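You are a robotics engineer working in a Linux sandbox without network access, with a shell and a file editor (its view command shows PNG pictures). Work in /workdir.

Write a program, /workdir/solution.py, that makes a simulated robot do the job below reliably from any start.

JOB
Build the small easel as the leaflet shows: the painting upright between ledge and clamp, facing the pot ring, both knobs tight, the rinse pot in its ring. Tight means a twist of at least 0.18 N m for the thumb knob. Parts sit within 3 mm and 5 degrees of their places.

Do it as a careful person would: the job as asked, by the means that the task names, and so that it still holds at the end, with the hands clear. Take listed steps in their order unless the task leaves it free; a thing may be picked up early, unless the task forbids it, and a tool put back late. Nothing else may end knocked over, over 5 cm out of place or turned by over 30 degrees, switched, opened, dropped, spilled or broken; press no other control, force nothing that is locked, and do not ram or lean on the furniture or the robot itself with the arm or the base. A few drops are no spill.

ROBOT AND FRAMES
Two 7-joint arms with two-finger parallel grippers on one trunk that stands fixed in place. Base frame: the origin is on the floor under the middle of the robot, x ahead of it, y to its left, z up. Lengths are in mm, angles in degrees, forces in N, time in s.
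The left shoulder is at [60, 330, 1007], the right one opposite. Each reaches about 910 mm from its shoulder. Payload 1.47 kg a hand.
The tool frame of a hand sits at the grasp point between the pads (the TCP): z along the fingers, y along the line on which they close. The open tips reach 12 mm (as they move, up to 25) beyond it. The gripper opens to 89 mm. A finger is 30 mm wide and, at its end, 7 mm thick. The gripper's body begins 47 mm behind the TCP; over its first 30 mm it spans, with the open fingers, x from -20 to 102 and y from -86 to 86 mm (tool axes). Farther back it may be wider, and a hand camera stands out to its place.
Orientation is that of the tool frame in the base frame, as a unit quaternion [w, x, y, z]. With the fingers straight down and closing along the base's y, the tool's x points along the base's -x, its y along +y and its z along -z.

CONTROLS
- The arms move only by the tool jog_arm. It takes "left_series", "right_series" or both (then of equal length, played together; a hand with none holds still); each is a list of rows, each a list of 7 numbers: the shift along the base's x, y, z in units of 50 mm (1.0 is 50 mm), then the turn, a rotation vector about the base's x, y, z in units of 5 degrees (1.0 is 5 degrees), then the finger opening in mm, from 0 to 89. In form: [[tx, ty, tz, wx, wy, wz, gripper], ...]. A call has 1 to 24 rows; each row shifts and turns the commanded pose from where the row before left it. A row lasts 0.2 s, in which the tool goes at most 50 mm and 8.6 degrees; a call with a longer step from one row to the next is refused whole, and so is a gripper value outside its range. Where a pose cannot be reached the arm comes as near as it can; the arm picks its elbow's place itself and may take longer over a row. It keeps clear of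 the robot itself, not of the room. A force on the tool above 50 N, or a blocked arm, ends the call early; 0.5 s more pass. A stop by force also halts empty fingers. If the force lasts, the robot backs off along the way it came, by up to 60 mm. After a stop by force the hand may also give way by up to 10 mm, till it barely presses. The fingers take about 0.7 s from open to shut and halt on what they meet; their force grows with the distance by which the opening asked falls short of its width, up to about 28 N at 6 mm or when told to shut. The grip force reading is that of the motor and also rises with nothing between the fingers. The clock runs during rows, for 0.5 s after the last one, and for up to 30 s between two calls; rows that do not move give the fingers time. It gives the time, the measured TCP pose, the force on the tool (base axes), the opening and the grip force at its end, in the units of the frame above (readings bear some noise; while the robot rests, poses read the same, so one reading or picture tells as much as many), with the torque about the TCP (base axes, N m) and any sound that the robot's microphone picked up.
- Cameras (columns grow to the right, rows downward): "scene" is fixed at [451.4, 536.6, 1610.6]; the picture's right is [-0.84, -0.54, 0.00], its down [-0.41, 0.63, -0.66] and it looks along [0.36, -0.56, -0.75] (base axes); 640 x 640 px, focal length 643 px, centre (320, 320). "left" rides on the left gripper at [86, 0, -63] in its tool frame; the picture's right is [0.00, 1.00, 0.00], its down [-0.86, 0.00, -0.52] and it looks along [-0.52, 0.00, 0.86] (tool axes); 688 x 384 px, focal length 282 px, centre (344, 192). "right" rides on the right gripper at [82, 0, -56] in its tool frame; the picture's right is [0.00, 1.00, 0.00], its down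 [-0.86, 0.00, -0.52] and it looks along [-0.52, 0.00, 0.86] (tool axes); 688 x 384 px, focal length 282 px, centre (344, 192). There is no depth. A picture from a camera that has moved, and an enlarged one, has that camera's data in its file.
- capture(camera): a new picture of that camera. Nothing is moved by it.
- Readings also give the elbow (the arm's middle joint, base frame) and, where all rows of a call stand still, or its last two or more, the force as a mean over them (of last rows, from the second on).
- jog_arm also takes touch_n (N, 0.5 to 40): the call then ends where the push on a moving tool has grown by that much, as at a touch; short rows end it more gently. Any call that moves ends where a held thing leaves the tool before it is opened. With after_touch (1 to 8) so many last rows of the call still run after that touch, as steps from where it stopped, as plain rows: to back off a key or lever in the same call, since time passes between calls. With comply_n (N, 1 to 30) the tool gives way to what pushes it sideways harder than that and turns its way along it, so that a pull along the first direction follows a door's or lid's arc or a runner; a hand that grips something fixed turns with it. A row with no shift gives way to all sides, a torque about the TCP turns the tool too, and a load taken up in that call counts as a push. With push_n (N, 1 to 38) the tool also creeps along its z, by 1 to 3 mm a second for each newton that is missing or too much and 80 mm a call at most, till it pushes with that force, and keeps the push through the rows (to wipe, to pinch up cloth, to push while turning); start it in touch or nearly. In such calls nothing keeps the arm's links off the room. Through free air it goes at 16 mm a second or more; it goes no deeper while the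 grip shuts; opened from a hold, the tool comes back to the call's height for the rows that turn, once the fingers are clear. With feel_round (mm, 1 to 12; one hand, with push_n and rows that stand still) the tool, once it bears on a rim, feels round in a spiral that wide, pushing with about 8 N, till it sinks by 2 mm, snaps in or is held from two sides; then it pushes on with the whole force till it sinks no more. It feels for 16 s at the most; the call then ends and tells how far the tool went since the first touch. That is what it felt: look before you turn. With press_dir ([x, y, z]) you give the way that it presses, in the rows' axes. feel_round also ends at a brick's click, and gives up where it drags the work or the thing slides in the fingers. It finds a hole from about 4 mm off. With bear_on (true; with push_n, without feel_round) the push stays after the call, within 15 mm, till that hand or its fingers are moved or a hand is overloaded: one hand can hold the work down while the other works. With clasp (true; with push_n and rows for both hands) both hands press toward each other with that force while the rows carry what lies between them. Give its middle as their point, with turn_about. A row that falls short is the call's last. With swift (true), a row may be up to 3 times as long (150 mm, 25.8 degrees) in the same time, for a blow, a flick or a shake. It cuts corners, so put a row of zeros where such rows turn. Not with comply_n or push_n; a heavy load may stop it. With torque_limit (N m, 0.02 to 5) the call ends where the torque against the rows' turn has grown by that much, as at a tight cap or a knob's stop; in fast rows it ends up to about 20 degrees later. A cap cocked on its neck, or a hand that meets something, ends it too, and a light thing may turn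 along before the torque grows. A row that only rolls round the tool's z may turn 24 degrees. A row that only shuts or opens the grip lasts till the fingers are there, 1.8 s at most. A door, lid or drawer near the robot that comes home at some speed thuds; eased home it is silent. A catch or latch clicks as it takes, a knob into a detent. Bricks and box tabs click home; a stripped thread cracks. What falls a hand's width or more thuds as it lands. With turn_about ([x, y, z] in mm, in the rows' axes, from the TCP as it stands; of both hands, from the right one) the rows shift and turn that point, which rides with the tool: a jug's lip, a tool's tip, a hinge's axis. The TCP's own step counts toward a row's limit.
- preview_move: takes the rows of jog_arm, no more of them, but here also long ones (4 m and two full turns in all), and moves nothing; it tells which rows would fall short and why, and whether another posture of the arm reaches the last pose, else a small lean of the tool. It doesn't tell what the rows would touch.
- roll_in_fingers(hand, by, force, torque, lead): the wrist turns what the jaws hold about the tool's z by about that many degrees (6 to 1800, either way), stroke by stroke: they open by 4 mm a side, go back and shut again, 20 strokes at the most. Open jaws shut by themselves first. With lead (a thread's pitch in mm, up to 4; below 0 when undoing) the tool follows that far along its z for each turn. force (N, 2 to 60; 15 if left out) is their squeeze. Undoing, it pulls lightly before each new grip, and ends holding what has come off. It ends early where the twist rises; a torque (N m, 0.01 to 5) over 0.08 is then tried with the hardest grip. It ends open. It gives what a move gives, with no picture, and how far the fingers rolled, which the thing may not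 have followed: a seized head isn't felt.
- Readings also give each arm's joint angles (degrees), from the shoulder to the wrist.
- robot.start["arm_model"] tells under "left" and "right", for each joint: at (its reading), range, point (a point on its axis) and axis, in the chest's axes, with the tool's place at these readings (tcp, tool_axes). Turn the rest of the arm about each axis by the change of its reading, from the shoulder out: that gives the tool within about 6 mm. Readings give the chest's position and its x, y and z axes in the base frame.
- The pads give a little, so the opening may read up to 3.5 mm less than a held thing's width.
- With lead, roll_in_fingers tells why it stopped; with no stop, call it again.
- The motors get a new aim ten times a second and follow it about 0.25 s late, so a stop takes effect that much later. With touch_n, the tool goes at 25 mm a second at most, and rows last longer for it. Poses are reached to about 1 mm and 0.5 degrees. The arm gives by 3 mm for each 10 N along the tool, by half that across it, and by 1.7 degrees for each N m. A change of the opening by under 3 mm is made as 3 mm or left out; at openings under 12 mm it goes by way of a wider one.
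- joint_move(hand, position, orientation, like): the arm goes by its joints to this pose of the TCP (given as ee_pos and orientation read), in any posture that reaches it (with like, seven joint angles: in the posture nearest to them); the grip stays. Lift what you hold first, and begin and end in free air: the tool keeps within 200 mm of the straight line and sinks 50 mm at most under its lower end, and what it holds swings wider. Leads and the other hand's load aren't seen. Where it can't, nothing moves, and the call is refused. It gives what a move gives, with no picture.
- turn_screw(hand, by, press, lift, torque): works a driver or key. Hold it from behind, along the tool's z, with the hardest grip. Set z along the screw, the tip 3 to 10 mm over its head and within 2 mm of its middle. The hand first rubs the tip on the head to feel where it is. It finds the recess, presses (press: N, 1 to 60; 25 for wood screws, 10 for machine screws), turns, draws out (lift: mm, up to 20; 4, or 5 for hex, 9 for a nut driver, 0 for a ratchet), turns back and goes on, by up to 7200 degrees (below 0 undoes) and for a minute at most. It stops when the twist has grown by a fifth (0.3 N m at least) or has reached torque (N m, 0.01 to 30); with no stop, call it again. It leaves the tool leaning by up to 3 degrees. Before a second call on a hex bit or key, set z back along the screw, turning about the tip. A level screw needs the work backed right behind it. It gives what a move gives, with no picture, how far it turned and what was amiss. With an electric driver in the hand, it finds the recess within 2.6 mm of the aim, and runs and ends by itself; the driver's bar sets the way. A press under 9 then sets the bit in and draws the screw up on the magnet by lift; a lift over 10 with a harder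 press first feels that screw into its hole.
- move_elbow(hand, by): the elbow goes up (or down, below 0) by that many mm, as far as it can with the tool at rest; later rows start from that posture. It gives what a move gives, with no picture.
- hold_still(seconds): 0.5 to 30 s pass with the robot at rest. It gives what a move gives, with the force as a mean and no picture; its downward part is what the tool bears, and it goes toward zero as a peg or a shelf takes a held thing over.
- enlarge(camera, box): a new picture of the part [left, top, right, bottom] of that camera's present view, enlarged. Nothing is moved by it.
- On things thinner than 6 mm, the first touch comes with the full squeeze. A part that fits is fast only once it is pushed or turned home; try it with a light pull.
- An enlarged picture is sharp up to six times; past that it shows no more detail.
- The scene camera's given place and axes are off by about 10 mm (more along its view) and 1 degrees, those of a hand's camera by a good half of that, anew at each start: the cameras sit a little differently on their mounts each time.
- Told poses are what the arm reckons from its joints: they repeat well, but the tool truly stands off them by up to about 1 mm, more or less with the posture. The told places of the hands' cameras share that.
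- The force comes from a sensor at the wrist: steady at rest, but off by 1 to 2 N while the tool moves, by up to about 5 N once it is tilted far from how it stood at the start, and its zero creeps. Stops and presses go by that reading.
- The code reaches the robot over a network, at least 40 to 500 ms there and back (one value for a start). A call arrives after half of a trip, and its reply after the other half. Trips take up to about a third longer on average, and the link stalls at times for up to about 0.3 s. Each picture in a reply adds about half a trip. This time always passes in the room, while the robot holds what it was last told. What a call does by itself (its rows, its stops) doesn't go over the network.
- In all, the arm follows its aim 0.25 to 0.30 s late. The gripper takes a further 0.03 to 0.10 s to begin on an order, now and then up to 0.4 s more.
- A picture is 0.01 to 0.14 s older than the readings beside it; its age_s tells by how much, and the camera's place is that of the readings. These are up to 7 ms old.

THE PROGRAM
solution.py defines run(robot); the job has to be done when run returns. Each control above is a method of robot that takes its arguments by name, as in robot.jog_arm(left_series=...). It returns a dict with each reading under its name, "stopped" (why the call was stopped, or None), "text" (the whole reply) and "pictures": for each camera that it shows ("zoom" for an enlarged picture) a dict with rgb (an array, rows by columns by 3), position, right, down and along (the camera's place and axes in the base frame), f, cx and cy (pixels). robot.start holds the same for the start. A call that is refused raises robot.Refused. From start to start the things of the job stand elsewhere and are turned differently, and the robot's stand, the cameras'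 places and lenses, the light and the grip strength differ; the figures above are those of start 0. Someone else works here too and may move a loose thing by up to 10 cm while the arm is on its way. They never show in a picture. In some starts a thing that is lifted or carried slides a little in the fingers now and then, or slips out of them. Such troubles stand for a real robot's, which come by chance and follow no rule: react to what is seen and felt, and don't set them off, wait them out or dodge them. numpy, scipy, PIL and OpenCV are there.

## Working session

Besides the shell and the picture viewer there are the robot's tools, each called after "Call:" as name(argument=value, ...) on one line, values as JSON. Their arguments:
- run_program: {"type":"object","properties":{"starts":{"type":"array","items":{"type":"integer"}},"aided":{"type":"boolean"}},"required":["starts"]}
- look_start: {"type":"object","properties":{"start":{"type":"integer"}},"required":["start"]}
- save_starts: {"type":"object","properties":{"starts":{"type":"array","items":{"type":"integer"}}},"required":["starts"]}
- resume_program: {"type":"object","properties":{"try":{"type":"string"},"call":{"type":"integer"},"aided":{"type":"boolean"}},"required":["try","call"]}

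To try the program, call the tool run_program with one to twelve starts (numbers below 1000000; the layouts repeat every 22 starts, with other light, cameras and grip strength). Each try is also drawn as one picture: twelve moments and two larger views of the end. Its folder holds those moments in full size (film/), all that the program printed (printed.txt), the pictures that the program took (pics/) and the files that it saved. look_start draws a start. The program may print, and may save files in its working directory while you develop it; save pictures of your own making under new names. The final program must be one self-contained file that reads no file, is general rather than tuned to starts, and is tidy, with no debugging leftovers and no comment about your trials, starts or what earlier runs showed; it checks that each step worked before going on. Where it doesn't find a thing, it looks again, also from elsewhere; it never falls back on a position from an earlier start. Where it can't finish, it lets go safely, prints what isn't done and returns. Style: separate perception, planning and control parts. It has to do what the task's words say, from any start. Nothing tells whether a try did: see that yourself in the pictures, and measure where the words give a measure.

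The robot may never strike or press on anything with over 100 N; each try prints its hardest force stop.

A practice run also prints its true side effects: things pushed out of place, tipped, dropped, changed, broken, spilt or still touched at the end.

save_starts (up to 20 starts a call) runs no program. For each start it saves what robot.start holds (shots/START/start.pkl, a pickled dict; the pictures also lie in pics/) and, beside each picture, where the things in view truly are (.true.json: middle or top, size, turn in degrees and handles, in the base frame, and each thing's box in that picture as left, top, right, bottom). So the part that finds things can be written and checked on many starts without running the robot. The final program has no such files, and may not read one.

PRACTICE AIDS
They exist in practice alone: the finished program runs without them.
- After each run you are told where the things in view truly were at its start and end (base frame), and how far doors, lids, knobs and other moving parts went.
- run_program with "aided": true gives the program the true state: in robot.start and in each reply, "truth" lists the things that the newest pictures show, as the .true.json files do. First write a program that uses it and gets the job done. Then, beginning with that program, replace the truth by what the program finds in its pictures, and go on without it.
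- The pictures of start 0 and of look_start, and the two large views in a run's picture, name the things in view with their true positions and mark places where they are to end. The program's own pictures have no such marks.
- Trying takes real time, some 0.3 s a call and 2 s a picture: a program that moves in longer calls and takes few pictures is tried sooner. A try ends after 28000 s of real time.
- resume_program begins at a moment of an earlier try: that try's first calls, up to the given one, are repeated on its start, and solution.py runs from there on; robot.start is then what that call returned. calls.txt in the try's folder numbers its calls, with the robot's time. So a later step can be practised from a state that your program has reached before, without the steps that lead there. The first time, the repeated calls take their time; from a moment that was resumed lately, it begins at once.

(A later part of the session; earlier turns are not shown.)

```bash
cd /workdir/dev; ls; wc -l src/*; cat src/45_ways.py
```

```text
build.sh
dbg.py
e1.py
e2.py
e3.py
e4.py
ed.py
f1.py
f2.py
fake.py
g1.py
g2.py
h0.py
k0.py
k1.py
lib0.py
m1.py
m2.py
m3.py
mount0.npy
mount0b.npy
o_survey.py
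off.py
p1.py
p2.py
p3.py
rp.py
s1.py
sheet.py
sol.py
src
src_014
src_018
src_019
src_021
st.pkl
t1.py
t10.py
t11.py
t12.py
t13.py
t14.py
t15.py
t16.py
t17.py
t2.py
t20.py
t21.py
t22.py
t23.py
t24.py
t3.py
t4.py
t5.py
t6.py
t7.py
t8.py
t9.py
v1.py
v10.py
v2.py
v3.py
v4.py
v5.py
v6.py
v7.py
v8.py
v9.py
vis0.py
x1.py
x2.py
x3.py
x4.py
   162 src/00_head.py
   295 src/10_parts.py
   159 src/20_robot.py
    56 src/25_world.py
   223 src/30_perception.py
   221 src/32_search.py
   359 src/40_planning.py
   180 src/45_ways.py
   126 src/50_control.py
   300 src/60_eyes.py
   368 src/70_job.py
  2449 total

    def room(self, arm, q):
        """The least gap that an arm and its load have in the postures q (n, 7)."""
        hand = carried(arm.forward(q)[0], arm.load_balls())
        balls = np.concatenate([arm.link_balls(q)[:, 3:], hand], 1)
        other = self.world.arms[OTHER[arm.name]].balls()
        return np.minimum(clearance(balls, self.world.boxes()),
                          gap_between(balls[:, balls[0, :, 3] > 7], other[other[:, 3] > 7]) - 15)

    def via_postures(self, arm, ends, extra):
        """Postures to pass through: above and behind both ends, and some chosen by chance."""
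        found = []
        for q in ends:
            T = arm.forward(q)[0]
            inward = unit((arm.shoulder - T[:3, 3]) * [1, 1, 0])
            for v in (Z, Z + inward, inward + Z / 3, -T[:3, 2]):
                at = np.array([q])
                for distance in (40, 80, 130, 190, 260):
                    at, arrived = arm.follow(at, moved(T, unit(v) * distance))
                    if not arrived[0]:
                        break
                    found.append(at[0])
            found += [q + np.array([0, -lift, 0, bend, 0, wrist, 0])
                      for lift in (15, 30, 45) for bend in (-10, 15) for wrist in (0, lift - bend)]
        mix = self.chance.uniform(0, 1, (extra, 1)) + self.chance.normal(0, .25, (extra, 7))
        found += list(ends[0] + (ends[1] - ends[0]) * mix + self.chance.normal(0, 16, (extra, 7))
                      + [0, -8, 0, 0, 0, 0, 0])
        A, B = arm.forward(np.array(ends))[0]
        for t in self.chance.uniform(0, 1, extra):
            aside = self.chance.uniform((-200, -200, 0), (100, 200, 0))
            q = arm.inverse(moved(blend(A, B, t), aside + Z * self.chance.exponential(90)))
            found += list(q[np.argsort(norm(q - ends[0] - (ends[1] - ends[0]) * t, axis=1))[:1]])
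        q = np.array(found)
        q = q[((q > JOINT_LOW + 5) & (q < JOINT_HIGH - 5)).all(1) & (q[:, 5] < 118)
              & (q[:, 3] > 32) & (q[:, 3] < 150) & ~self.barred(arm, q)]
        return q[self.room(arm, q) > 15]

    def leg_cost(self, arm, a, b, margin):
        """What a straight move in the joints costs beyond its length; infinite if it is not free."""
        for spacing in (9, 1.5):
            t = np.linspace(0, 1, int(np.abs(b - a).max() / spacing) + 3)[:, None]
            q = a + (b - a) * t
            T = arm.forward(q)[0]
            p, room = T[:, :3, 3], self.room(arm, q)
            wanted = np.minimum(margin, np.minimum(room[0] - 2 + .15 * norm(p - p[0], axis=1),
                                                   room[-1] - 2 + .15 * norm(p - p[-1], axis=1)))
            if ((room < wanted).any() or p[:, 2].min() < min(p[0, 2], p[-1, 2]) - 40
                    or norm(p - p[0] - (p[-1] - p[0]) * t, axis=1).max() > 180):
                return np.inf
        cost = 2 * max(0, 30 - np.percentile(room, 30))
        if arm.held:    # should it slip, it is to land on the table, and from no great height
            load = (T @ arm.in_hand @ np.r_[arm.held.shape.middle, 1])[:, :3]
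            cost += 2 * max(0, self.world.table_edge + 35 - load[:, 0].min())
            cost += .3 * max(0, load[:, 2].max() - max(load[0, 2], load[-1, 2]))
            if arm.held.kind == "pot":
                cost += 300 * max(0, .9 - (T @ arm.in_hand)[:, 2, 2].min())
        return cost

    def way(self, arm, goal):
        """Postures that lead from where the arm is to the goal by free straight moves, or None."""
        for extra, margin in ((20, 22), (60, 18), (160, 12)):
            q = np.vstack([arm.q, goal, self.via_postures(arm, [arm.q, goal], extra)])
            weights = 45 + norm((q[:, None] - q) * [1, 1, .8, .8, .5, .5, .3], axis=-1)
            for a, b in self.refused[arm.name]:
                weights[np.ix_(np.abs(q - a).max(1) < 12, np.abs(q - b).max(1) < 12)] = np.inf
            checked = np.eye(len(q), dtype=bool)
            while True:
                spent = (checked.sum() - len(q)) / (2 * (250 + 5 * extra))
                guessed = np.where(checked, weights, weights * (1 + 3 * spent) if spent < 1 else np.inf)
                before = dijkstra(np.where(np.isfinite(guessed), guessed, 0), indices=0,
                                  return_predecessors=True)[1]
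                if before[1] < 0:
                    break
                nodes = [1]
                while nodes[0]:
                    nodes.insert(0, before[nodes[0]])
                legs = [(i, j) for i, j in zip(nodes, nodes[1:]) if not checked[i, j]]
                if not legs:
                    return q[nodes[1:]]
                for i, j in legs:
                    weights[i, j] = weights[j, i] = weights[i, j] + self.leg_cost(arm, q[i], q[j], margin)
                    checked[i, j] = checked[j, i] = True
        return None

    def escape(self, arm):
        """The shift that best takes a hand away from what is close round it, or None if it is free."""
        boxes, balls, back = self.world.boxes(), arm.load_balls(), -arm.T[:3, 2]
        if clearance(carried(arm.T, balls), boxes) > 15:
            return None

        def worth(v):
            poses = moved(arm.T, np.outer((.2, .45, .7, 1), v))
            gaps = clearance(carried(poses, balls), boxes)
            return gaps[-1] + 10 * np.minimum(gaps, 0).sum() - min(stretch_cost(arm, poses[-1]), 200)
        return max(60 * unit([back, back + Z, Z, unit(back * [1, 1, 0]) + Z / 2]), key=worth)

    def aiming(self, arm, target, toward, distance, roll=0., dip=20.):
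        """The tool pose whose camera sees the target from that side, `dip` off the tool's axis."""
        z = -unit(toward)
        up = Z if abs(z[2]) < .97 else unit((target - arm.shoulder) * [1, 1, 0])
        R = (frame((0, 0, 0), np.cross(z, up), z) @ turn(Z, roll) @ turn(Y, dip))[:3, :3]
        return pose(target - z * distance - R @ arm.lens[:3, 3], R)

    def route_balls(self, arm, route, gap=FULL_GAP):
        """Balls that cover an arm all along a route."""
        balls = np.concatenate([arm.link_balls(route.postures),
                                carried(route.poses, arm.hand_balls(gap))], 1).reshape(-1, 4)
        return balls[balls[:, 3] > 7]

    def lookout(self, arm, target, worth, distances=(300,), avoid=None, elevations=(20, 35, 50, 70)):
        """The best posture from which the arm's camera sees the target.

        `worth` rates a camera pose; the arm keeps off the balls `avoid`.
        """
        poses = np.array([self.aiming(arm, target, heading(azimuth) + Z * np.tan(np.radians(elevation)),
                                      distance, roll, dip)
                          for azimuth in range(0, 360, 20) for elevation in elevations
                          for distance in distances
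                          for roll, dip in ((0, 25), (-50, 25), (50, 25), (0, 10))])
        cost, hand = stretch_cost(arm, poses), arm.load_balls()
        poses, cost = poses[cost < 2], cost[cost < 2]
        balls = carried(poses, hand[hand[:, 3] > 7])
        free = clearance(balls, self.world.boxes()) > 40
        if avoid is not None:
            free &= gap_between(balls, avoid) > 45
        rated = sorted(((c / 2 - worth(T @ arm.lens), k) for k, (T, c) in enumerate(zip(poses, cost))
                        if free[k]))
        best = (np.inf, None)
        for guess, k in rated[:60]:
            if guess > best[0] - .2:
                break
            found = self.chain(arm, [poses[k]], near=arm.q)
            if found and guess + found[1] / 2 < best[0]:
                links = arm.link_balls(found[0][0])
                if avoid is None or gap_between(links, avoid) > 35:
                    best = (guess + found[1] / 2, found[0][0])
        return best[1]

    def watching(self, move):
        """The posture in which the other arm best sees a move's end and is out of its way; or None."""
        arm, seat = move.arm, move.seat
        target, T = entry_of(move.thing, seat), move.place.poses[0]
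        hand = np.vstack([carried(T, arm.hand_balls(move.grasp.width)),
                          arm.link_balls(move.place.postures[0])])
        boxes = self.world.solids(without=[move.thing])
        points = target + np.array(list(itertools.product((-25, 0, 25), repeat=3)))
        own = unit(apply(T @ arm.lens, (0, 0, 0)) - target)

        def worth(C):
            v = unit(C[:3, 3] - target)
            return (4 * (1 - hidden(points, C[:3, 3], boxes, hand).mean())
                    + 1.5 * norm(np.cross(v, own)) - 1.5 * abs(v[2] - .45))
        avoid = np.vstack([self.route_balls(arm, move.place), arm.balls()]
                          + ([self.route_balls(arm, move.pick)] if move.pick else [])
                          + ([np.r_[apply(T, Z * -95), 115]] if seat.straight else []))
        return self.lookout(self.world.arms[OTHER[arm.name]], target, worth, (280, 350), avoid)

    def working_places(self, base):
        """Free places for the base, best first, from which both arms reach all along the masts."""
        others = [thing for thing in self.world.things if thing is not base]
        boxes = [b for thing in others for b in thing.boxes()]
        handles = np.array([np.r_[thing.middle, 8 if thing.shape.radius > 60 else 20]
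                            for thing in others if not thing.mounted])
        rim = apply(shift(z=8), [(x, y, 0) for x in np.linspace(-120, 120, 25) for y in (-92, 92)]
                    + [(x, y, 0) for x in (-120, -60, 0, 60, 120) for y in np.linspace(-92, 92, 19)])
        rated = []
        for x, y, yaw in itertools.product(range(575, 636, 10), range(-140, -39, 6), range(0, 31, 5)):
            T = shift(x, y, TABLE_Z) @ turn(Z, yaw)
            edge = apply(T, rim)
            room = box_distances(edge, boxes).min()
            elbow_room = (box_distances(handles[:, :3], base.boxes(T)).min(1) - handles[:, 3]).min()
            overhang = self.world.table_edge - edge[:, 0].min()
            far_knob = T @ MAST_FRAME @ shift(MAST_X, 4, MAST_TIP + 25) @ turn(X, 179)
            cost = (3 * min(stretch_cost(arm, far_knob) for arm in self.world.arms.values())
                    + ((x - 600) / 15) ** 2 + ((y + 75) / 25) ** 2 + ((yaw - 23) / 8) ** 2
                    + (max(0, 16 - room) / 4) ** 2 + (max(0, 36 - elbow_room) / 5) ** 2
                    + (max(0, overhang - 10) / 12) ** 2)
            if room > 6 and np.isfinite(cost):
                rated.append((cost, T))
        return [T for _, T in sorted(rated, key=lambda place: place[0])]
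```

```bash
cd /workdir/dev; cat src/40_planning.py
```

```text
# ======================================================================================
# Planning: grasps, postures and free ways
# ======================================================================================
Grasp = namedtuple("Grasp", "T width cost")             # T: the tool in the part's frame
Route = namedtuple("Route", "poses postures out cost")  # in to a seat, then out by the shift `out`
Move = namedtuple("Move", "arm thing grasp seat pick place cost hook", defaults=[None])
OPEN_TO_PICK, OPEN_TO_LEAVE = 22., 14.      # the fingers open this much beyond a part's width
LIFT = 55.


class Seat:
    """A pose that a part has or is to get, and the way into it as shifts from that pose."""

    def __init__(self, T, way=(Z * LIFT,), on_table=True, straight=False, guided=0.):
        self.T, self.way, self.on_table = T, list(way), on_table
        self.straight = straight    # the tool has to point along the part's axis
        self.guided = guided        # from this height down, the part runs on a mast or in a socket
        self.up = unit(way[-1])

    def turned(self, S):
        return Seat(self.T @ S, self.way, self.on_table, self.straight, self.guided)

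    def shifts(self, spacing=45.):
        return spread(self.way + [np.zeros(3)], spacing)


def seat_for(world, kind, number):
    """The seat of a part on the easel as it now stands; there are two each for some kinds."""
    base = world.one("base").T
    if kind == "pot":
        return Seat(base @ RING, [Z * 40, Z * 20], False)
    if kind == "mast":
        T = (base @ MAST_FRAME @ shift(MAST_X * (1, -1)[number], 0, -17) @ turn(X, -MAST_PLAY)
             @ shift(z=-16.7))
        return Seat(T, [T[:3, 2] * 62, T[:3, 2] * 41], False, guided=15)
    masts = {mast.place: mast.T for mast in world.all("mast") if mast.mounted}
    feet, marks = (np.array([apply(masts[k], Z * z) for k in (0, 1)])
                   for z in (0, max(HEIGHTS[kind], MAST_WOOD)))
    if kind in ("spacer", "knob"):
        feet, marks = feet[[number]], marks[[number]]
    up = unit(marks.mean(0) - feet.mean(0))
    T = frame(feet.mean(0) + up * HEIGHTS[kind], base[:3, 1], up)
    if kind == "painting":
        return Seat(T @ shift(y=-18), [up * 35 - T[:3, 1] * 25, up * 15], False)
    clear = MAST_TIP + 6 - HEIGHTS[kind]
    return Seat(T, [up * (clear + 16), up * clear], False, kind == "knob",
                MAST_WOOD - 13 - HEIGHTS[kind])


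def entry_of(thing, seat):
    """The point to look at when a part is about to go into its seat."""
    middle = apply(seat.T, thing.shape.middle) + seat.way[-1]
    return middle - seat.up * dict(mast=130, painting=50).get(thing.kind, 15)


def spread(points, spacing):
    """Points along a broken line, its corners included."""
    return np.array([points[0]] + [a + (b - a) * t for a, b in zip(points, points[1:]) for t in
                                   np.linspace(0, 1, int(norm(b - a) / spacing) + 2)[1:]])


def padded(balls):
    """Balls with a margin that grows with their size: the fingers are known best."""
    return balls + np.clip(balls[..., 3:] * .3, 1.5, 12) * [0, 0, 0, 1]


def strain(q):
    """How awkward postures are."""
    beyond = np.maximum(0, np.maximum(EASY_LOW - q, q - EASY_HIGH))
    across = np.maximum(0, q[..., 0] - 55) * (q[..., 1] > -10)     # the elbow is before the chest
    return ((beyond / 13) ** 2).sum(-1) + (across / 20) ** 2 + (q[..., 2] / 90) ** 2 + (q[..., 4] / 200) ** 2


def stretch_cost(arm, T):
    """A quick guess at the strain of tool poses, from the wrist's distance alone."""
    axis = T[..., :3, 2]
    v = arm.shoulder - T[..., :3, 3] + (LINKS[5, 2] + LINKS[6, 2]) * axis
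    far = np.hypot((v * axis).sum(-1), norm(np.cross(v, axis), axis=-1) + LINKS[5, 0])
    cost = (np.maximum(far - 600, 0) / 25) ** 2 + (np.maximum(330 - far, 0) / 40) ** 2
    return np.where(far < 646, cost, np.inf)


def grasps_of(shape, arm, grips=None):
    """The ways to hold a part, rated by how much of the pads bears and how far from its middle."""
    grasps = []
    for axis, width, points in grips or shape.grips:
        tip = finger_tip(width)
        around = frame((0, 0, 0), Z if abs(axis[2]) < .9 else X, axis)
        aims = [around[:3, :3] @ heading(angle) for angle in np.arange(0, 360, 7.5)]
        T = np.array([frame((0, 0, 0), side * axis, aim) for aim in aims for side in (-1, 1)])
        T = np.concatenate([moved(T, point - (tip - depth) * T[:, :3, 2])
                            for point in points for depth in (-11, -8, -4, 0, 4, 8, 13)])
        pads = np.array([(x, 0, tip - z, 0) for x in np.arange(-14, 15, 2)
                         for z in np.arange(1, 32, 2)], float)
        spots = carried(T, pads)[..., :3]
        bears = box_distances(spots, shape.boxes).min(-1) < 0
        count = np.maximum(bears.sum(1), 1)
        lever = norm((spots * bears[..., None]).sum(1) / count[:, None] - shape.middle, axis=1)
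        aside = (pads[:, 0] * bears).sum(1) / count
        cost = (1 + (lever / 70) ** 2) * 100 / count + (aside / 8) ** 2
        body = arm.hand_balls(width)
        free = clearance(carried(T, padded(body[body[:, 2] < tip - 45])), shape.boxes) > 0
        grasps += [Grasp(T[k], width, cost[k]) for k in np.flatnonzero(free & (count >= 28))]
    return grasps


class Planner:
    """Works out where the arms can go in the world as it is believed to be."""

    def __init__(self, world):
        self.world = world
        self.known_grasps = {}
        self.refused = {hand: [] for hand in HANDS}     # postures, each with the other arm's
        self.chance = np.random.default_rng(0)

    def grasps(self, thing):
        if thing.kind not in self.known_grasps:
            self.known_grasps[thing.kind] = grasps_of(thing.shape, self.world.arms["left"])
        return self.known_grasps[thing.kind]

    def bar(self, arm, q):
        self.refused[arm.name].append(np.r_[q, self.world.arms[OTHER[arm.name]].q])

    def barred(self, arm, q):
        """Which of the postures q (..., 7) the robot has refused with the other arm as it is."""
        refused = np.reshape(self.refused[arm.name], (-1, 14))
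        still = np.abs(refused[:, 7:] - self.world.arms[OTHER[arm.name]].q).max(1) < 12
        return (np.abs(q[..., None, :] - refused[still, :7]).max(-1) < 12).any(-1)

    def ways_out(self, seat, T):
        """Shifts by which open hands at the poses T might leave a seat."""
        up = np.broadcast_to(seat.up, T[..., :3, 2].shape)
        if seat.on_table:
            return [up * LIFT]
        back = -T[..., :3, 2]
        aside = back - up * (back * up).sum(-1, keepdims=True)
        return [back * 60, unit(unit(aside) + .5 * up) * 65]

    def rate_hands(self, arm, thing, seat, grasps):
        """For each grasp, a guess at the cost of the hand at a seat, and its best way out."""
        others = self.world.boxes(without=[thing])
        everything = others + thing.boxes(seat.T)
        T = seat.T @ np.array([grasp.T for grasp in grasps])
        widths = np.array([grasp.width for grasp in grasps])
        shifts = seat.shifts(25.)
        cost = stretch_cost(arm, moved(T[:, None], shifts[[0, -1]])).max(1)
        cost[T[:, 2, 2] > .3] = np.inf
        if seat.straight:   # turned so that the wrist has half a turn of screwing before it
            away = unit(seat.T[:3, 3] - arm.shoulder)
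            cost[(T[:, :3, 2] @ seat.T[:3, 2] > -.999) | (T[:, :3, 1] @ away < .5)] = np.inf
        outs = np.zeros((len(T), 3))
        for width in set(widths):
            shut = padded(arm.hand_balls(width))
            opened = padded(arm.hand_balls(width + (OPEN_TO_PICK if seat.on_table else OPEN_TO_LEAVE)))
            left = np.flatnonzero(np.isfinite(cost) & (widths == width))
            room = np.full(len(T), 99.)
            for balls, v, boxes in [(shut, shifts[-1], others), (opened, shifts[-1], everything)] + [
                    (shut, v, others) for v in shifts[:-1]]:
                if len(left):
                    room[left] = np.minimum(room[left], clearance(carried(moved(T[left], v), balls), boxes))
                    cost[left[room[left] < 0]] = np.inf
                    left = left[room[left] >= 0]
            best = np.full(len(left), -np.inf)
            for out in self.ways_out(seat, T[left]) if len(left) else []:
                gaps = [clearance(carried(moved(T[left], out * t), opened), everything)
                        for t in (.2, .45, .7, 1)]
                usable = (np.min(gaps, 0) >= 0) & np.isfinite(stretch_cost(arm, moved(T[left], out)))
                better = usable & (gaps[-1] > best)
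                best[better], outs[left[better]] = gaps[-1][better], out[better]
            cost[left] += np.where(best > 4, .5 / (1 + room[left]), np.inf)
        return cost, outs

    def chain(self, arm, poses, near=None):
        """The best postures along tool poses, and their cost; None where there are none."""
        def worth(q):
            return strain(q) + (0 if near is None else (np.abs(q - near).max(-1) / 160) ** 2)
        q = arm.inverse(poses[0])
        q = q[~self.barred(arm, q)]
        q = q[np.argsort(worth(q))[:60:5]]
        if not len(q):
            return None
        chains, fine = [], np.ones(len(q), bool)
        for T in poses:
            q, arrived = arm.follow(q, T)
            fine &= arrived & ((q > JOINT_LOW + 4) & (q < JOINT_HIGH - 4)).all(1) & (q[:, 3] > 27)
            if not fine.any():
                return None
            chains.append(q)
        chains = np.stack(chains, 1)[fine]
        room = clearance(padded(arm.link_balls(chains))[..., 3:, :], self.world.boxes()).min(1)
        cost = worth(chains[:, 0]) / 2 + strain(chains).max(1) / 2 + 8 / (4 + np.maximum(room, 0))
        cost[(room < 0) | (chains[:, 0, 3] > 150) | (chains[:, 0, 5] > 120)] = np.inf
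        return (chains[cost.argmin()], cost.min()) if np.isfinite(cost.min()) else None

    def route(self, arm, seat, G, out, near=None):
        """The postures for going into a seat, with the tool at G in the part's frame, and out."""
        poses = moved(seat.T @ G, np.vstack([seat.shifts(), out / 2, out]))
        found = self.chain(arm, poses, near)
        return found and Route(poses, found[0], out, found[1])

    def options(self, arm, thing, seat, grasps):
        """Every (cost, grasp, way out) that suits the hand at a seat, best first."""
        cost, outs = self.rate_hands(arm, thing, seat, grasps)
        return sorted(((cost[k] + grasps[k].cost, grasps[k], outs[k])
                       for k in np.flatnonzero(np.isfinite(cost))), key=lambda option: option[0])

    def direct_move(self, thing, seat, origin=None, grasps=None, turns=None, enough=8):
        """The best way to bring a part into a seat with one grasp, or None."""
        origin, pairs = origin or Seat(thing.T), []
        for arm in self.world.arms.values():
            picks = self.options(arm, thing, origin, grasps or self.grasps(thing))[:400]
            for S in (turns or thing.shape.same) if picks else []:
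                goal = seat.turned(S)
                cost, outs = self.rate_hands(arm, thing, goal, [pick[1] for pick in picks])
                pairs += [(picks[k][0] + cost[k], arm, picks[k][1], goal, picks[k][2], outs[k])
                          for k in np.flatnonzero(np.isfinite(cost))]
        moves, tried = [], []
        for guess, arm, grasp, goal, up, out in sorted(pairs, key=lambda pair: pair[0]):
            ends = np.r_[(origin.T @ grasp.T)[:3, :3].ravel(), (goal.T @ grasp.T)[:3, :3].ravel(),
                         grasp.T[:3, 3] / 150, arm.sense]
            if tried and norm(np.array(tried) - ends, axis=1).min() < .2:
                continue
            tried.append(ends)
            pick = self.route(arm, origin, grasp.T, up)
            place = pick and self.route(arm, goal, grasp.T, out, near=pick.postures[-1])
            if place:
                moves.append(Move(arm, thing, grasp, goal, pick, place, guess + pick.cost + place.cost))
            if len(moves) >= enough or len(tried) >= 60:
                break
        return min(moves, key=lambda move: move.cost, default=None)

    def adjusting(self, thing, seat):
        """The move that takes hold of a mounted part and sets it right in its seat, or None."""
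        lifted = [seat.up * 3]
        return self.direct_move(thing, Seat(seat.T, lifted, False, seat.straight),
                                Seat(thing.T, lifted, False), turns=[np.eye(4)])

    def nudging(self, spot, way, slants):
        """An arm and its route for touching a spot with its shut fingers, or None.

        The tip moves along `way`, and the tool slants from that by one of the given angles.
        """
        side, boxes, options = frame((0, 0, 0), Z, way), self.world.boxes(), []
        T = np.array([side @ turn(heading(azimuth), slant) @ turn(Z, roll) for slant in slants
                      for azimuth in range(0, 360 if slant else 1, 30) for roll in range(0, 360, 15)])
        T = T[T[:, 2, 2] < 0]
        for arm in self.world.arms.values():
            balls = arm.hand_balls(0)
            tips = carried(T, balls[balls[:, 3] < 4])
            tips = tips[..., :3] + tips[..., 3:] * way
            ahead = tips @ way
            leading = (ahead > ahead.max(1, keepdims=True) - .1)[..., None]
            on = moved(T, spot - (tips * leading).sum(1) / leading.sum(1))
            poses = moved(on[:, None], np.outer((-35, 0), way))
            room = clearance(carried(poses, padded(balls[balls[:, 3] > 4])), boxes).min(1)
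            cost = stretch_cost(arm, poses).max(1) + 6 / np.maximum(room, 1e-3)
            for k in np.argsort(cost)[:30]:
                found = cost[k] < 20 and self.chain(arm, poses[k], near=arm.q)
                if found:
                    options.append((arm, Route(poses[k], found[0], -35 * way, cost[k] + found[1])))
        return min(options, key=lambda option: option[1].cost, default=None)

    def placing(self, arm, seat):
        """The move that brings what an arm holds into a seat, or None."""
        grasp = Grasp(inv(arm.in_hand), arm.gap, 0.)
        for cost, _, out in self.options(arm, arm.held, seat, [grasp]):
            place = self.route(arm, seat, grasp.T, out, near=arm.q)
            return place and Move(arm, arm.held, grasp, seat, None, place, cost + place.cost)
        return None

    def spare_places(self, thing, most=30):
        """Poses on free parts of the table, those in easy reach of both arms first."""
        shape, boxes = thing.shape, self.world.boxes(without=[thing])[1:]
        spots = grid((self.world.table_edge + 50, -520), (800, 340), 20)
        reach = np.max([norm(spots - arm.shoulder, axis=1) for arm in self.world.arms.values()], 0)
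        rests = shape.rests[ANY_WAY if shape.rest_like(thing.T) and thing.kind != "painting" else USUAL_WAY]
        places = []
        for spot in spots[np.argsort(reach)]:
            T = (pose(spot) @ turn(Z, self.chance.uniform(0, 360))
                 @ rests[self.chance.integers(len(rests)) * (len(places) % 2)])
            balls = carried(T, shape.balls)
            if (balls[:, 0].min() > self.world.table_edge + 25 and clearance(balls, boxes) > 30
                    and all(sum(apart(T, other)) > 50 for other in places)):
                places.append(T)
                if len(places) == most:
                    break
        return places

    def relay(self, thing, seat):
        """A move to a place on the table from which a part can be brought into its seat, or None."""
        def uprightness(T):
            return max((T @ S)[2, :3] @ thing.shape.rests[0][2, :3] for S in thing.shape.same)
        righting = None
        for T in self.spare_places(thing):
            first = self.direct_move(thing, Seat(T), enough=3)
            if first and self.direct_move(thing, seat, Seat(T), enough=1):
                return first
            if first and uprightness(T) > uprightness(thing.T) + .5:
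                righting = righting or first
        return righting

    def putting_down(self, arm):
        """A move that sets down what an arm holds on a free part of the table, or None."""
        places = self.spare_places(arm.held, 120)
        for drop, T, S in itertools.product((0, 5, 12), places, arm.held.shape.same):
            move = self.placing(arm, Seat(moved(T @ S, Z * drop)))
            if move:
                return move._replace(seat=Seat(T @ S))
        return None

    def towing(self, base):
        """A move that drags the base by its ring toward the robot, or None."""
        boxes = self.world.boxes(without=[base])[1:]
        grasps = grasps_of(base.shape, self.world.arms["left"], RING_GRIPS)
        goals = [moved(base.T, (-60, y, 0)) for y in (0, 10, -10, 20, -20)]
        goal = max(goals, key=lambda T: min(clearance(carried(T, base.shape.balls), boxes), 15))
        return self.direct_move(base, Seat(goal), grasps=grasps)

    def hook(self, move, front, tilt):
        """The route on which the far finger tips the painting forward into a move's grasp."""
        arm, T, G = move.arm, move.thing.T, move.grasp.T
        others, best = self.world.boxes(without=[move.thing]), None
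        dip = 130 - apply(G, [(x, 0, finger_tip(50)) for x in (-16, 16)])[:, 2].min()
        corner = shift(0, -front * 8.5, 130)
        for pitch, gap in itertools.product(tilt + np.arange(0, 36, 6), (44, 56, 68, 80)):
            start = (T @ corner @ turn(X, -front * pitch) @ inv(corner)
                     @ moved(G, (0, front * (gap / 2 - 11), dip - 17)))
            poses = [moved(start, Z * z) for z in (LIFT, 25, 10)]
            poses = np.array(poses + [blend(start, move.pick.poses[-3], t) for t in np.linspace(0, 1, 5)]
                             + list(move.pick.poses[-2:]))
            hand = carried(poses, arm.hand_balls(gap))
            if clearance(hand[:4], move.thing.boxes()).min() > 1.5 and clearance(hand, others).min() > 10:
                found = self.chain(arm, poses, near=move.pick.postures[0])
                if found and (not best or found[1] + pitch / 30 + gap / 60 < best[0].cost):
                    best = Route(poses, found[0], move.pick.out, found[1] + pitch / 30 + gap / 60), gap
        return best

    def tilting_move(self, painting, seat):
        """The move for a painting that is out of reach till it is tipped forward with its stand."""
        to_robot = self.world.arms["right"].shoulder - painting.middle
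        front = np.sign(to_robot @ painting.T[:3, 1])
        pivot, moves = shift(0, front * 35, -STAND_FOOT), []
        for tilt in range(6, 33, 4):
            T = painting.T @ pivot @ turn(X, -front * tilt) @ inv(pivot)
            move = self.direct_move(painting, seat, Seat(T, [T[:3, 2] * LIFT]), enough=4)
            hook = move and self.hook(move, front, tilt)
            if hook:
                cost = move.cost - move.pick.cost + hook[0].cost + tilt / 8
                moves.append(move._replace(pick=hook[0], hook=hook[1], cost=cost))
        return min(moves, key=lambda move: move.cost, default=None)

    def next_move(self, things, seat):
        """The best move that brings one of the things into the seat, or else nearer to that."""
        for plan in (self.direct_move, self.tilting_move, self.relay):
            moves = [plan(thing, seat) for thing in things
                     if plan != self.tilting_move or thing.kind == "painting"]
            if any(moves):
                return min(filter(None, moves), key=lambda move: move.cost)
        raise Trouble(f"the {things[0].kind} cannot be reached")
```

```bash
cd /workdir/dev; cat src/50_control.py src/70_job.py
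```

```text
# ======================================================================================
# Control
# ======================================================================================
REST = np.array([-10, -20, 0, 125, 0, 50, 0.])      # a posture above and short of the table


class Refusal(Trouble):
    """The robot would not take an order."""


def tool_pose(reply, hand):
    w, x, y, z = reply[hand + "_orientation"]
    return pose(reply[hand + "_ee_pos"], Rotation.from_quat([x, y, z, w]).as_matrix())


class Control:
    """Sends orders to the robot and keeps the world's arms up to date."""

    def __init__(self, robot):
        self.robot, start = robot, robot.start
        self.world = World({
            hand: Arm(hand, start["arm_model"][hand], start["chest position"],
                      inv(tool_pose(start, hand)) @ camera_pose(start["pictures"][hand]))
            for hand in HANDS})
        self.planner = Planner(self.world)
        self.asked_gap = dict.fromkeys(HANDS, FULL_GAP)
        self.note(start)

    def note(self, reply):
        for hand, arm in self.world.arms.items():
            if hand + "_ee_pos" in reply:
                arm.T, arm.q = tool_pose(reply, hand), np.array(reply[hand + "_joint angles"])
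                arm.gap = float(np.clip(reply[hand + "_finger_gap"], 0, FULL_GAP))
                arm.force = np.array(reply[hand + "_wrist_force"])
                if arm.held:
                    arm.held.T = arm.T @ arm.in_hand

    def call(self, name, **arguments):
        try:
            reply = getattr(self.robot, name)(**arguments)
        except self.robot.Refused as refusal:
            raise Refusal(f"{name} refused: {refusal}") from None
        self.note(reply)
        for arm in self.world.arms.values():
            if arm.lost_hold():
                raise Trouble(f"the {arm.held.kind} slipped out of the {arm.name} hand")
        return reply

    def go(self, arm, goal, room=None):
        """Moves an arm through free air to a posture; the other arm makes way where it must.

        `room` is balls that cover what the arm needs there.
        """
        other = self.world.arms[OTHER[arm.name]]
        if room is None:
            room = np.vstack([arm.link_balls(goal), carried(arm.forward(goal)[0], arm.load_balls())])
        if gap_between(other.balls(), room) < 25:
            self.travel(other, REST)
        if not (self.travel(arm, goal) or self.travel(other, REST) and self.travel(arm, goal)):
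            raise Trouble(f"no free way for the {arm.name} arm")

    def travel(self, arm, goal):
        """Follows a free way to a posture; tells whether there was one."""
        for _ in range(4):
            way = [] if np.abs(goal - arm.q).max() < 1 else self.planner.way(arm, goal)
            if way is not None and all(self.swing(arm, q) for q in way):
                return True
            if way is None or self.planner.barred(arm, goal):
                break
        return False

    def swing(self, arm, q):
        """Moves straight in the joints, by halves if it is refused; tells whether the arm got there."""
        T = arm.forward(q)[0]
        x, y, z, w = Rotation.from_matrix(T[:3, :3]).as_quat()
        try:
            reply = self.call("joint_move", hand=arm.name, position=T[:3, 3].tolist(),
                              orientation=[w, x, y, z], like=q.tolist())
        except Refusal:
            if np.abs(q - arm.q).max() > 30:
                return self.swing(arm, (arm.q + q) / 2) and self.swing(arm, q)
            self.planner.bar(arm, q)
            return False
        if reply["stopped"]:
            raise Trouble(f"the {arm.name} arm was stopped: {reply['stopped']}")
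        return np.abs(arm.q - q).max() < 15

    def rows(self, arm, rows, **options):
        """Plays rows of (shift, turn, opening); tells why they were cut short, if they were."""
        for k in range(0, len(rows), 24):
            series = (np.array(rows[k:k + 24]) / [50, 50, 50, 5, 5, 5, 1]).tolist()
            reply = self.call("jog_arm", **{arm.name + "_series": series}, **options)
            if reply["stopped"]:
                return reply["stopped"]
        return None

    def glide(self, arm, *poses, pace=20., gap=None, **options):
        """Moves the tool along straight lines through the poses, `pace` mm to a row."""
        if gap is not None:
            self.asked_gap[arm.name] = float(np.clip(gap, 0, FULL_GAP))
        rows = []
        for A, B in zip((arm.T,) + poses, poses):
            step = step_between(A, B)
            n = int(max(norm(step[:3]) / pace, norm(step[3:]) / min(pace / 2, 7))) + 1
            rows += [np.r_[step / n, self.asked_gap[arm.name]]] * n
        return self.rows(arm, rows, **options)

    def grip(self, arm, gap):
        self.asked_gap[arm.name] = float(np.clip(gap, 0, FULL_GAP))
        self.rows(arm, [np.r_[np.zeros(6), self.asked_gap[arm.name]]])

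    def close_on(self, arm, thing, grasp):
        """Shuts the fingers on a part; they centre and square it. Tells whether they hold it."""
        off = step_between(np.eye(4), inv(thing.T @ grasp.T) @ arm.T) * [1, 0, 1, 0, 1, 0]
        self.grip(arm, 0)
        if not -(9 if thing.kind == "painting" else 3.5) < arm.gap - grasp.width < 3:
            return False
        arm.held, arm.held_gap, arm.in_hand = thing, arm.gap, inv(grasp.T @ twist(off))
        thing.T, thing.place = arm.T @ arm.in_hand, None
        return True

    def release(self, arm, gap):
        arm.held = None
        self.grip(arm, gap)


# ======================================================================================
# The job
# ======================================================================================
STEPS = [("mast", 0), ("mast", 1), ("spacer", 0), ("spacer", 1), ("ledge", 0), ("painting", 0),
         ("clamp", 0), ("rail", 0), ("knob", 0), ("knob", 1), ("pot", 0)]
KNOB_TORQUE = .27       # N m
KNOB_TRAVEL = 1800      # a knob turns at least this far down its stud
HOME = 4.5              # a part that touches down within this height of its seat is in it
ATTEMPTS = 8


class Job:
    """Builds the easel step by step, checks each step, and tries again where one goes wrong."""

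    def __init__(self, robot):
        self.control = Control(robot)
        self.world, self.planner = self.control.world, self.control.planner
        self.eyes = Eyes(self.control)
        self.tight = set()      # the numbers of the knobs that are

    def pick(self, move):
        """Takes hold of a part on the table; gives the pose to lift it to."""
        arm, thing, control = move.arm, move.thing, self.control
        opening = move.hook or move.grasp.width + OPEN_TO_PICK
        control.go(arm, move.pick.postures[0], self.planner.route_balls(arm, move.pick))
        control.grip(arm, opening)
        planned = thing.T
        self.eyes.before_pick(arm, thing)
        if max(apart(planned @ move.grasp.T, thing.T @ move.grasp.T)) > 9:
            raise Trouble(f"the {thing.kind} lies elsewhere")
        above, *down, grasp, _, lifted = thing.T @ inv(planned) @ move.pick.poses
        descent = down[:3] if move.hook else [down[0], grasp]
        control.glide(arm, *descent, touch_n=8)
        there = apart(arm.T, descent[-1])[0] < 4 and self.eyes.between_fingers(arm, thing)
        if there and move.hook:
            control.glide(arm, *down[3:], grasp, pace=4)
            thing.T = grasp @ inv(move.grasp.T)
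        if not (there and control.close_on(arm, thing, move.grasp)):
            control.grip(arm, opening)
            if there and move.hook:     # lets the painting settle back with its stand
                control.glide(arm, *down[:1:-1], pace=4)
                thing.T = planned
            control.glide(arm, above, pace=8)
            raise Trouble(f"the {thing.kind} could not be gripped")
        return lifted

    def lower(self, arm, seat, touch=6., pace=20.):
        """Lowers a held part toward its seat till it touches; gives how high above it that is."""
        self.control.glide(arm, moved(seat.T @ inv(arm.in_hand), -8 * seat.up), pace=pace, touch_n=touch)
        middle = arm.held.shape.middle
        return (apply(arm.held.T, middle) - apply(seat.T, middle)) @ seat.up

    def withdraw(self, move):
        """Opens the hand and takes it away from a seat."""
        arm, opening = move.arm, OPEN_TO_PICK if move.seat.on_table else OPEN_TO_LEAVE
        self.control.release(arm, move.grasp.width + opening)
        self.control.glide(arm, moved(arm.T, move.place.out), pace=12)

    def put_down(self, move):
        """Sets a held part on the table."""
        arm = move.arm
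        self.control.go(arm, move.place.postures[0], self.planner.route_balls(arm, move.place))
        self.control.glide(arm, moved(move.seat.T @ inv(arm.in_hand), Z * 30), pace=10)
        self.lower(arm, move.seat)
        self.withdraw(move)
        move.thing.T = move.seat.T

    def empty_hand(self, arm):
        """Sets what a hand holds on a free part of the table."""
        move = self.planner.putting_down(arm)
        if not move:
            raise Trouble(f"no room to put the {arm.held.kind} down")
        self.put_down(move)

    def place_base(self):
        """Sets the base where both arms reach all along the masts; tells whether it is there."""
        base = self.world.one("base")
        moves = (self.planner.direct_move(base, Seat(T)) for T in self.planner.working_places(base)[:40:8])
        carry = next(filter(None, moves), None)
        move = carry or self.planner.towing(base)
        if not move:
            raise Trouble("the base cannot be reached")
        lifted = self.pick(move)
        if carry:
            self.control.glide(move.arm, lifted, pace=8)
            self.put_down(move)
        else:
            self.control.glide(move.arm, move.place.poses[-3], pace=5)
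            self.withdraw(move)
        base.T, base.place = flat(base.T), 0
        views = [self.eyes.whole(move.arm.name), self.eyes.whole("scene")]
        if not (self.eyes.relocate(base, views, 30) or self.eyes.relocate(base, views, 130)):
            raise Trouble("the base is not where it was set down")
        return carry and max(apart(base.T, move.seat.T)) < 12

    def line_up(self, arm, seat_now):
        """Brings a held part exactly over its seat, which may have shifted; gives that seat."""
        for _ in range(3):
            self.eyes.before_placing(arm, entry_of(arm.held, seat_now()))
            seat = seat_now()
            above = moved(seat.T @ inv(arm.in_hand), seat.way[0])
            change = max(apart(arm.T, above))
            if change > 25:
                raise Trouble(f"the {arm.held.kind} is far from where it should be")
            self.control.glide(arm, above, pace=6)
            if change < 3.5:
                break
        return seat

    def feel_for_stud(self, arm, seat):
        """Sets a knob on its stud here and there till the stud enters it; tells whether it did."""
        def height_at(spot):
            aim = Seat(seat.T @ shift(*spot), seat.way)
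            self.control.glide(arm, moved(arm.T, seat.up * 4),
                               moved(aim.T @ inv(arm.in_hand), seat.way[-1]), pace=4)
            return self.lower(arm, aim, touch=4, pace=1.5)
        on_tip = height_at(X * 3.5)
        spots = grid((-2.5, -2.5), (2.6, 2.6), .25, 0)
        chance = np.exp(-(spots ** 2).sum(1) / 2)
        for _ in range(12):
            if height_at(spots[chance.argmax()]) < on_tip - 1.5:
                return True
            landed = apply(inv(seat.T), arm.held.T[:3, 3]) * [1, 1, 0]
            chance *= 1 - .8 * np.exp(-(norm(spots - landed, axis=1) / .7) ** 4)
        return False

    def work_down(self, arm, seat, height):
        """Rocks and presses a part that binds on its way; drawing it back would lift its guide."""
        in_hand, middle = arm.in_hand, pose(apply(arm.in_hand, arm.held.shape.middle))
        for rock in (0, 3, -3, 6, -6):
            if height > HOME:
                arm.in_hand = middle @ turn(Y, rock) @ inv(middle) @ in_hand
                self.control.glide(arm, moved(seat.T @ inv(arm.in_hand), seat.up * height), pace=3)
                height = self.lower(arm, seat, 12)

    def insert(self, arm, seat_now):
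        """Lines a held part up with its seat and lowers it home."""
        kind, control = arm.held.kind, self.control
        for attempt in range(4):
            seat = self.line_up(arm, seat_now)
            way = [moved(seat.T @ inv(arm.in_hand), v) for v in seat.way]
            control.glide(arm, way[-1], pace=6)
            if kind == "knob":
                if self.feel_for_stud(arm, seat):
                    return None
            else:
                height, entered = self.lower(arm, seat), max(seat.guided, HOME)
                if height > entered and attempt > 1 and kind != "painting":
                    control.rows(arm, [np.zeros(7)] * 8, push_n=8, feel_round=4,
                                 press_dir=(-seat.up).tolist())
                    height = self.lower(arm, seat)
                if height <= entered:
                    return self.work_down(arm, seat, height)
            control.glide(arm, moved(arm.T, seat.up * 4), *way[::-1], pace=8)
        raise Trouble(f"the {kind} does not go into its place")

    def tighten(self, arm, travel):
        """Screws a knob down; tells whether the twist rose, and not before it had turned that far."""
        arm.held = None
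        for _ in range(6):
            reply = self.control.call("roll_in_fingers", hand=arm.name, by=1080, lead=1, torque=KNOB_TORQUE)
            travel -= reply["fingers rolled"]
            if reply["stopped"] and ("twist" not in reply["stopped"] or travel <= 0):
                return "twist" in reply["stopped"]
        return False

    def leave(self, move, number, travel=0):
        """Finishes a part that is down in its seat, lets go of it and looks how it sits."""
        arm, thing = move.arm, move.thing
        if thing.kind == "knob" and self.tighten(arm, travel):
            self.tight.add(number)
        self.withdraw(move)
        thing.T, thing.place = seat_for(self.world, thing.kind, number).T, number
        if not self.eyes.after_placing(arm, thing):
            self.world.things.remove(thing)
            raise Trouble(f"the {thing.kind} is not seen in its place")

    def bring(self, kind, number):
        """Brings a part into its seat, or nearer to that."""
        world, control = self.world, self.control
        seat, move = seat_for(world, kind, number), None
        for arm in world.arms.values():
            if arm.held:    # a painting is safer in the hand than on its edge
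                move = self.planner.placing(arm, seat) if kind == "painting" else None
                move or self.empty_hand(arm)
        loose = [thing for thing in world.all(kind) if not thing.mounted]
        if not loose:
            raise Trouble(f"no {kind} is to be seen")
        move = move or self.planner.next_move(loose, seat)
        arm = move.arm
        if not move.seat.on_table:
            lookout = self.planner.watching(move)
            control.go(world.arms[OTHER[arm.name]], REST if lookout is None else lookout)
        if move.pick:
            control.glide(arm, self.pick(move), pace=10)
        if move.seat.on_table:
            return self.put_down(move)
        control.go(arm, move.place.postures[0], self.planner.route_balls(arm, move.place))
        self.insert(arm, lambda: seat_for(world, kind, number).turned(inv(seat.T) @ move.seat.T))
        return self.leave(move, number, KNOB_TRAVEL)

    def adjust(self, thing):
        """Takes hold of a mounted part again and sets it right, if a hand can get at it."""
        number, control = thing.place, self.control
        move = self.planner.adjusting(thing, seat_for(self.world, thing.kind, number))
        if not move:
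            return
        arm, lookout = move.arm, self.planner.watching(move)
        control.go(self.world.arms[OTHER[arm.name]], REST if lookout is None else lookout)
        control.grip(arm, move.grasp.width + OPEN_TO_LEAVE)
        control.go(arm, move.pick.postures[-1], self.planner.route_balls(arm, move.pick))
        control.glide(arm, thing.T @ move.grasp.T, touch_n=8)
        if not control.close_on(arm, thing, move.grasp):
            self.withdraw(move)
            self.world.things.remove(thing)
            raise Trouble(f"the {thing.kind} could not be gripped again")
        if thing.kind != "knob":
            control.glide(arm, moved(arm.T, move.seat.way[0]), pace=3)
            control.glide(arm, moved(move.seat.T @ inv(arm.in_hand), move.seat.way[0]), pace=5, touch_n=10)
            self.lower(arm, move.seat)
        self.leave(move, number)

    def offset(self, thing):
        """How a mounted part's middle is shifted and turned from its seat, in the seat's axes."""
        seat, middle = seat_for(self.world, thing.kind, thing.place), pose(thing.shape.middle)
        return step_between(np.eye(4), inv(seat.T @ middle) @ thing.T @ middle)

    def is_home(self, thing):
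        """Whether a mounted part is all the way down and, if it is a knob, tight."""
        return self.offset(thing)[2] < HOME and (thing.kind != "knob" or thing.place in self.tight)

    def is_right(self, kind, number):
        """Whether a step's part sits as the job asks."""
        thing = self.world.seated(kind, number)
        if not (thing and self.is_home(thing)):
            return False
        off = self.offset(thing)
        return norm(off[:3]) < 3 and norm(off[3:5 if kind in ("knob", "pot") else 6]) < 5

    def nudge(self, seat, spot, way, slants, beyond, touch):
        """Pushes gently with shut fingers; spot and way are given in a seat's axes."""
        control, way = self.control, seat.T[:3, :3] @ unit(way)
        found = self.planner.nudging(apply(seat.T, spot), way, slants)
        if found:
            arm, route = found
            before, on = route.poses
            control.grip(arm, 0)
            control.go(arm, route.postures[0], self.planner.route_balls(arm, route, 0))
            control.glide(arm, moved(on, -8 * way), pace=10)
            control.glide(arm, moved(on, beyond * way), pace=1, touch_n=touch)
            control.glide(arm, moved(arm.T, -4 * way), pace=1)
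            control.glide(arm, before, pace=10)

    def square_up(self):
        """Pushes the painting to the middle and back on the masts, and levels the clamp on it."""
        painting, clamp = self.world.seated("painting", 0), self.world.seated("clamp", 0)

        def faults():
            aside = self.offset(painting)[0]
            return np.sign(aside) * (abs(aside) > 1.7), clamp and abs(self.offset(clamp)[3]) > 3.2
        for attempt in range(4):
            if not (painting and any(faults())):
                break
            self.eyes.inspect([painting] + [clamp] * bool(clamp))
            (side, tipped), seat = faults(), seat_for(self.world, "painting", 0)
            if side and attempt < 2:
                self.nudge(seat, (side * 90, 0, 60), -side * X, (40, 55, 70), attempt * .7, 6)
            elif tipped and attempt < 3:
                self.nudge(seat, (0, -7, 100), Y, (25, 40, 55), 2.5, 2.5)
                self.nudge(seat_for(self.world, "clamp", 0), (0, -31.7, 20), Y - Z, (0,), 3, 4)
        return True

    def look_over(self):
        """Looks at the whole easel, and forgets the parts that are not in their places."""
        parts = [thing for thing in self.world.things if thing.mounted and thing.kind != "base"]
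        for thing in self.eyes.inspect(parts):
            self.world.things.remove(thing)
        return True

    def mount(self, kind, number):
        """Does one step of the leaflet, or a part of it; tells whether the next step can follow."""
        thing = self.world.seated(kind, number)
        if not thing:
            self.bring(kind, number)
        elif not self.is_home(thing):
            self.adjust(thing)
        thing = self.world.seated(kind, number)
        return thing and self.is_home(thing)

    def recover(self, kind=None, number=None):
        """After a trouble: gets the hands clear, and finds the parts that were lost."""
        near = None
        for arm in self.world.arms.values():
            thing = arm.held
            if arm.lost_hold():
                self.control.release(arm, arm.held_gap + OPEN_TO_LEAVE)
                if thing.kind == "base":
                    thing.T, thing.place = flat(thing.T), 0
                else:
                    near = thing.middle
                    self.world.things.remove(thing)
            away = self.planner.escape(arm)
            if away is not None:
                self.control.glide(arm, moved(arm.T, away), touch_n=10)
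            if arm.held and arm.held.kind == "base":
                self.empty_hand(arm)
                thing.place = 0
        if any(kind in kinds for kinds in self.world.missing()) and not self.world.seated(kind, number):
            self.tight.discard(number if kind == "knob" else None)
            self.eyes.find_on_easel(kind, number)
        self.eyes.find_missing(near)

    def persist(self, step, *arguments):
        """Repeats a step till it is done; tells whether it was."""
        troubled = False
        for _ in range(ATTEMPTS):
            try:
                if troubled:
                    self.recover(*arguments)
                troubled = False
                if step(*arguments):
                    return True
            except (Trouble, ValueError, LookupError) as trouble:
                print("Trouble:", trouble)
                troubled = True
        return False

    def build(self):
        """Does the steps in their order, then checks them all; gives those that are not done."""
        if not self.persist(self.place_base):
            return STEPS
        for k, step in enumerate(STEPS):
            if not self.persist(self.mount, *step):
                return STEPS[k:]
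            self.persist(self.square_up)
        self.persist(self.look_over)
        for step in STEPS:
            self.persist(self.mount, *step)
        self.persist(self.square_up)
        return [step for step in STEPS if not self.is_right(*step)]

    def clear_hands(self):
        """Sets down whatever the hands still hold and takes them away from the work."""
        for arm in self.world.arms.values():
            if arm.held:
                self.empty_hand(arm)
        for arm in self.world.arms.values():
            self.control.go(arm, REST)
        return True

    def run(self):
        try:
            self.eyes.survey()
            left = self.build()
        except Trouble as trouble:
            print("Trouble:", trouble)
            left = STEPS
        clear = self.persist(self.clear_hands)
        if left or not clear:
            print("Not done:", ", ".join([kind for kind, _ in left] + ["hands clear"] * (not clear)))
        else:
            print("The easel is built.")


def run(robot):
    Job(robot).run()
```

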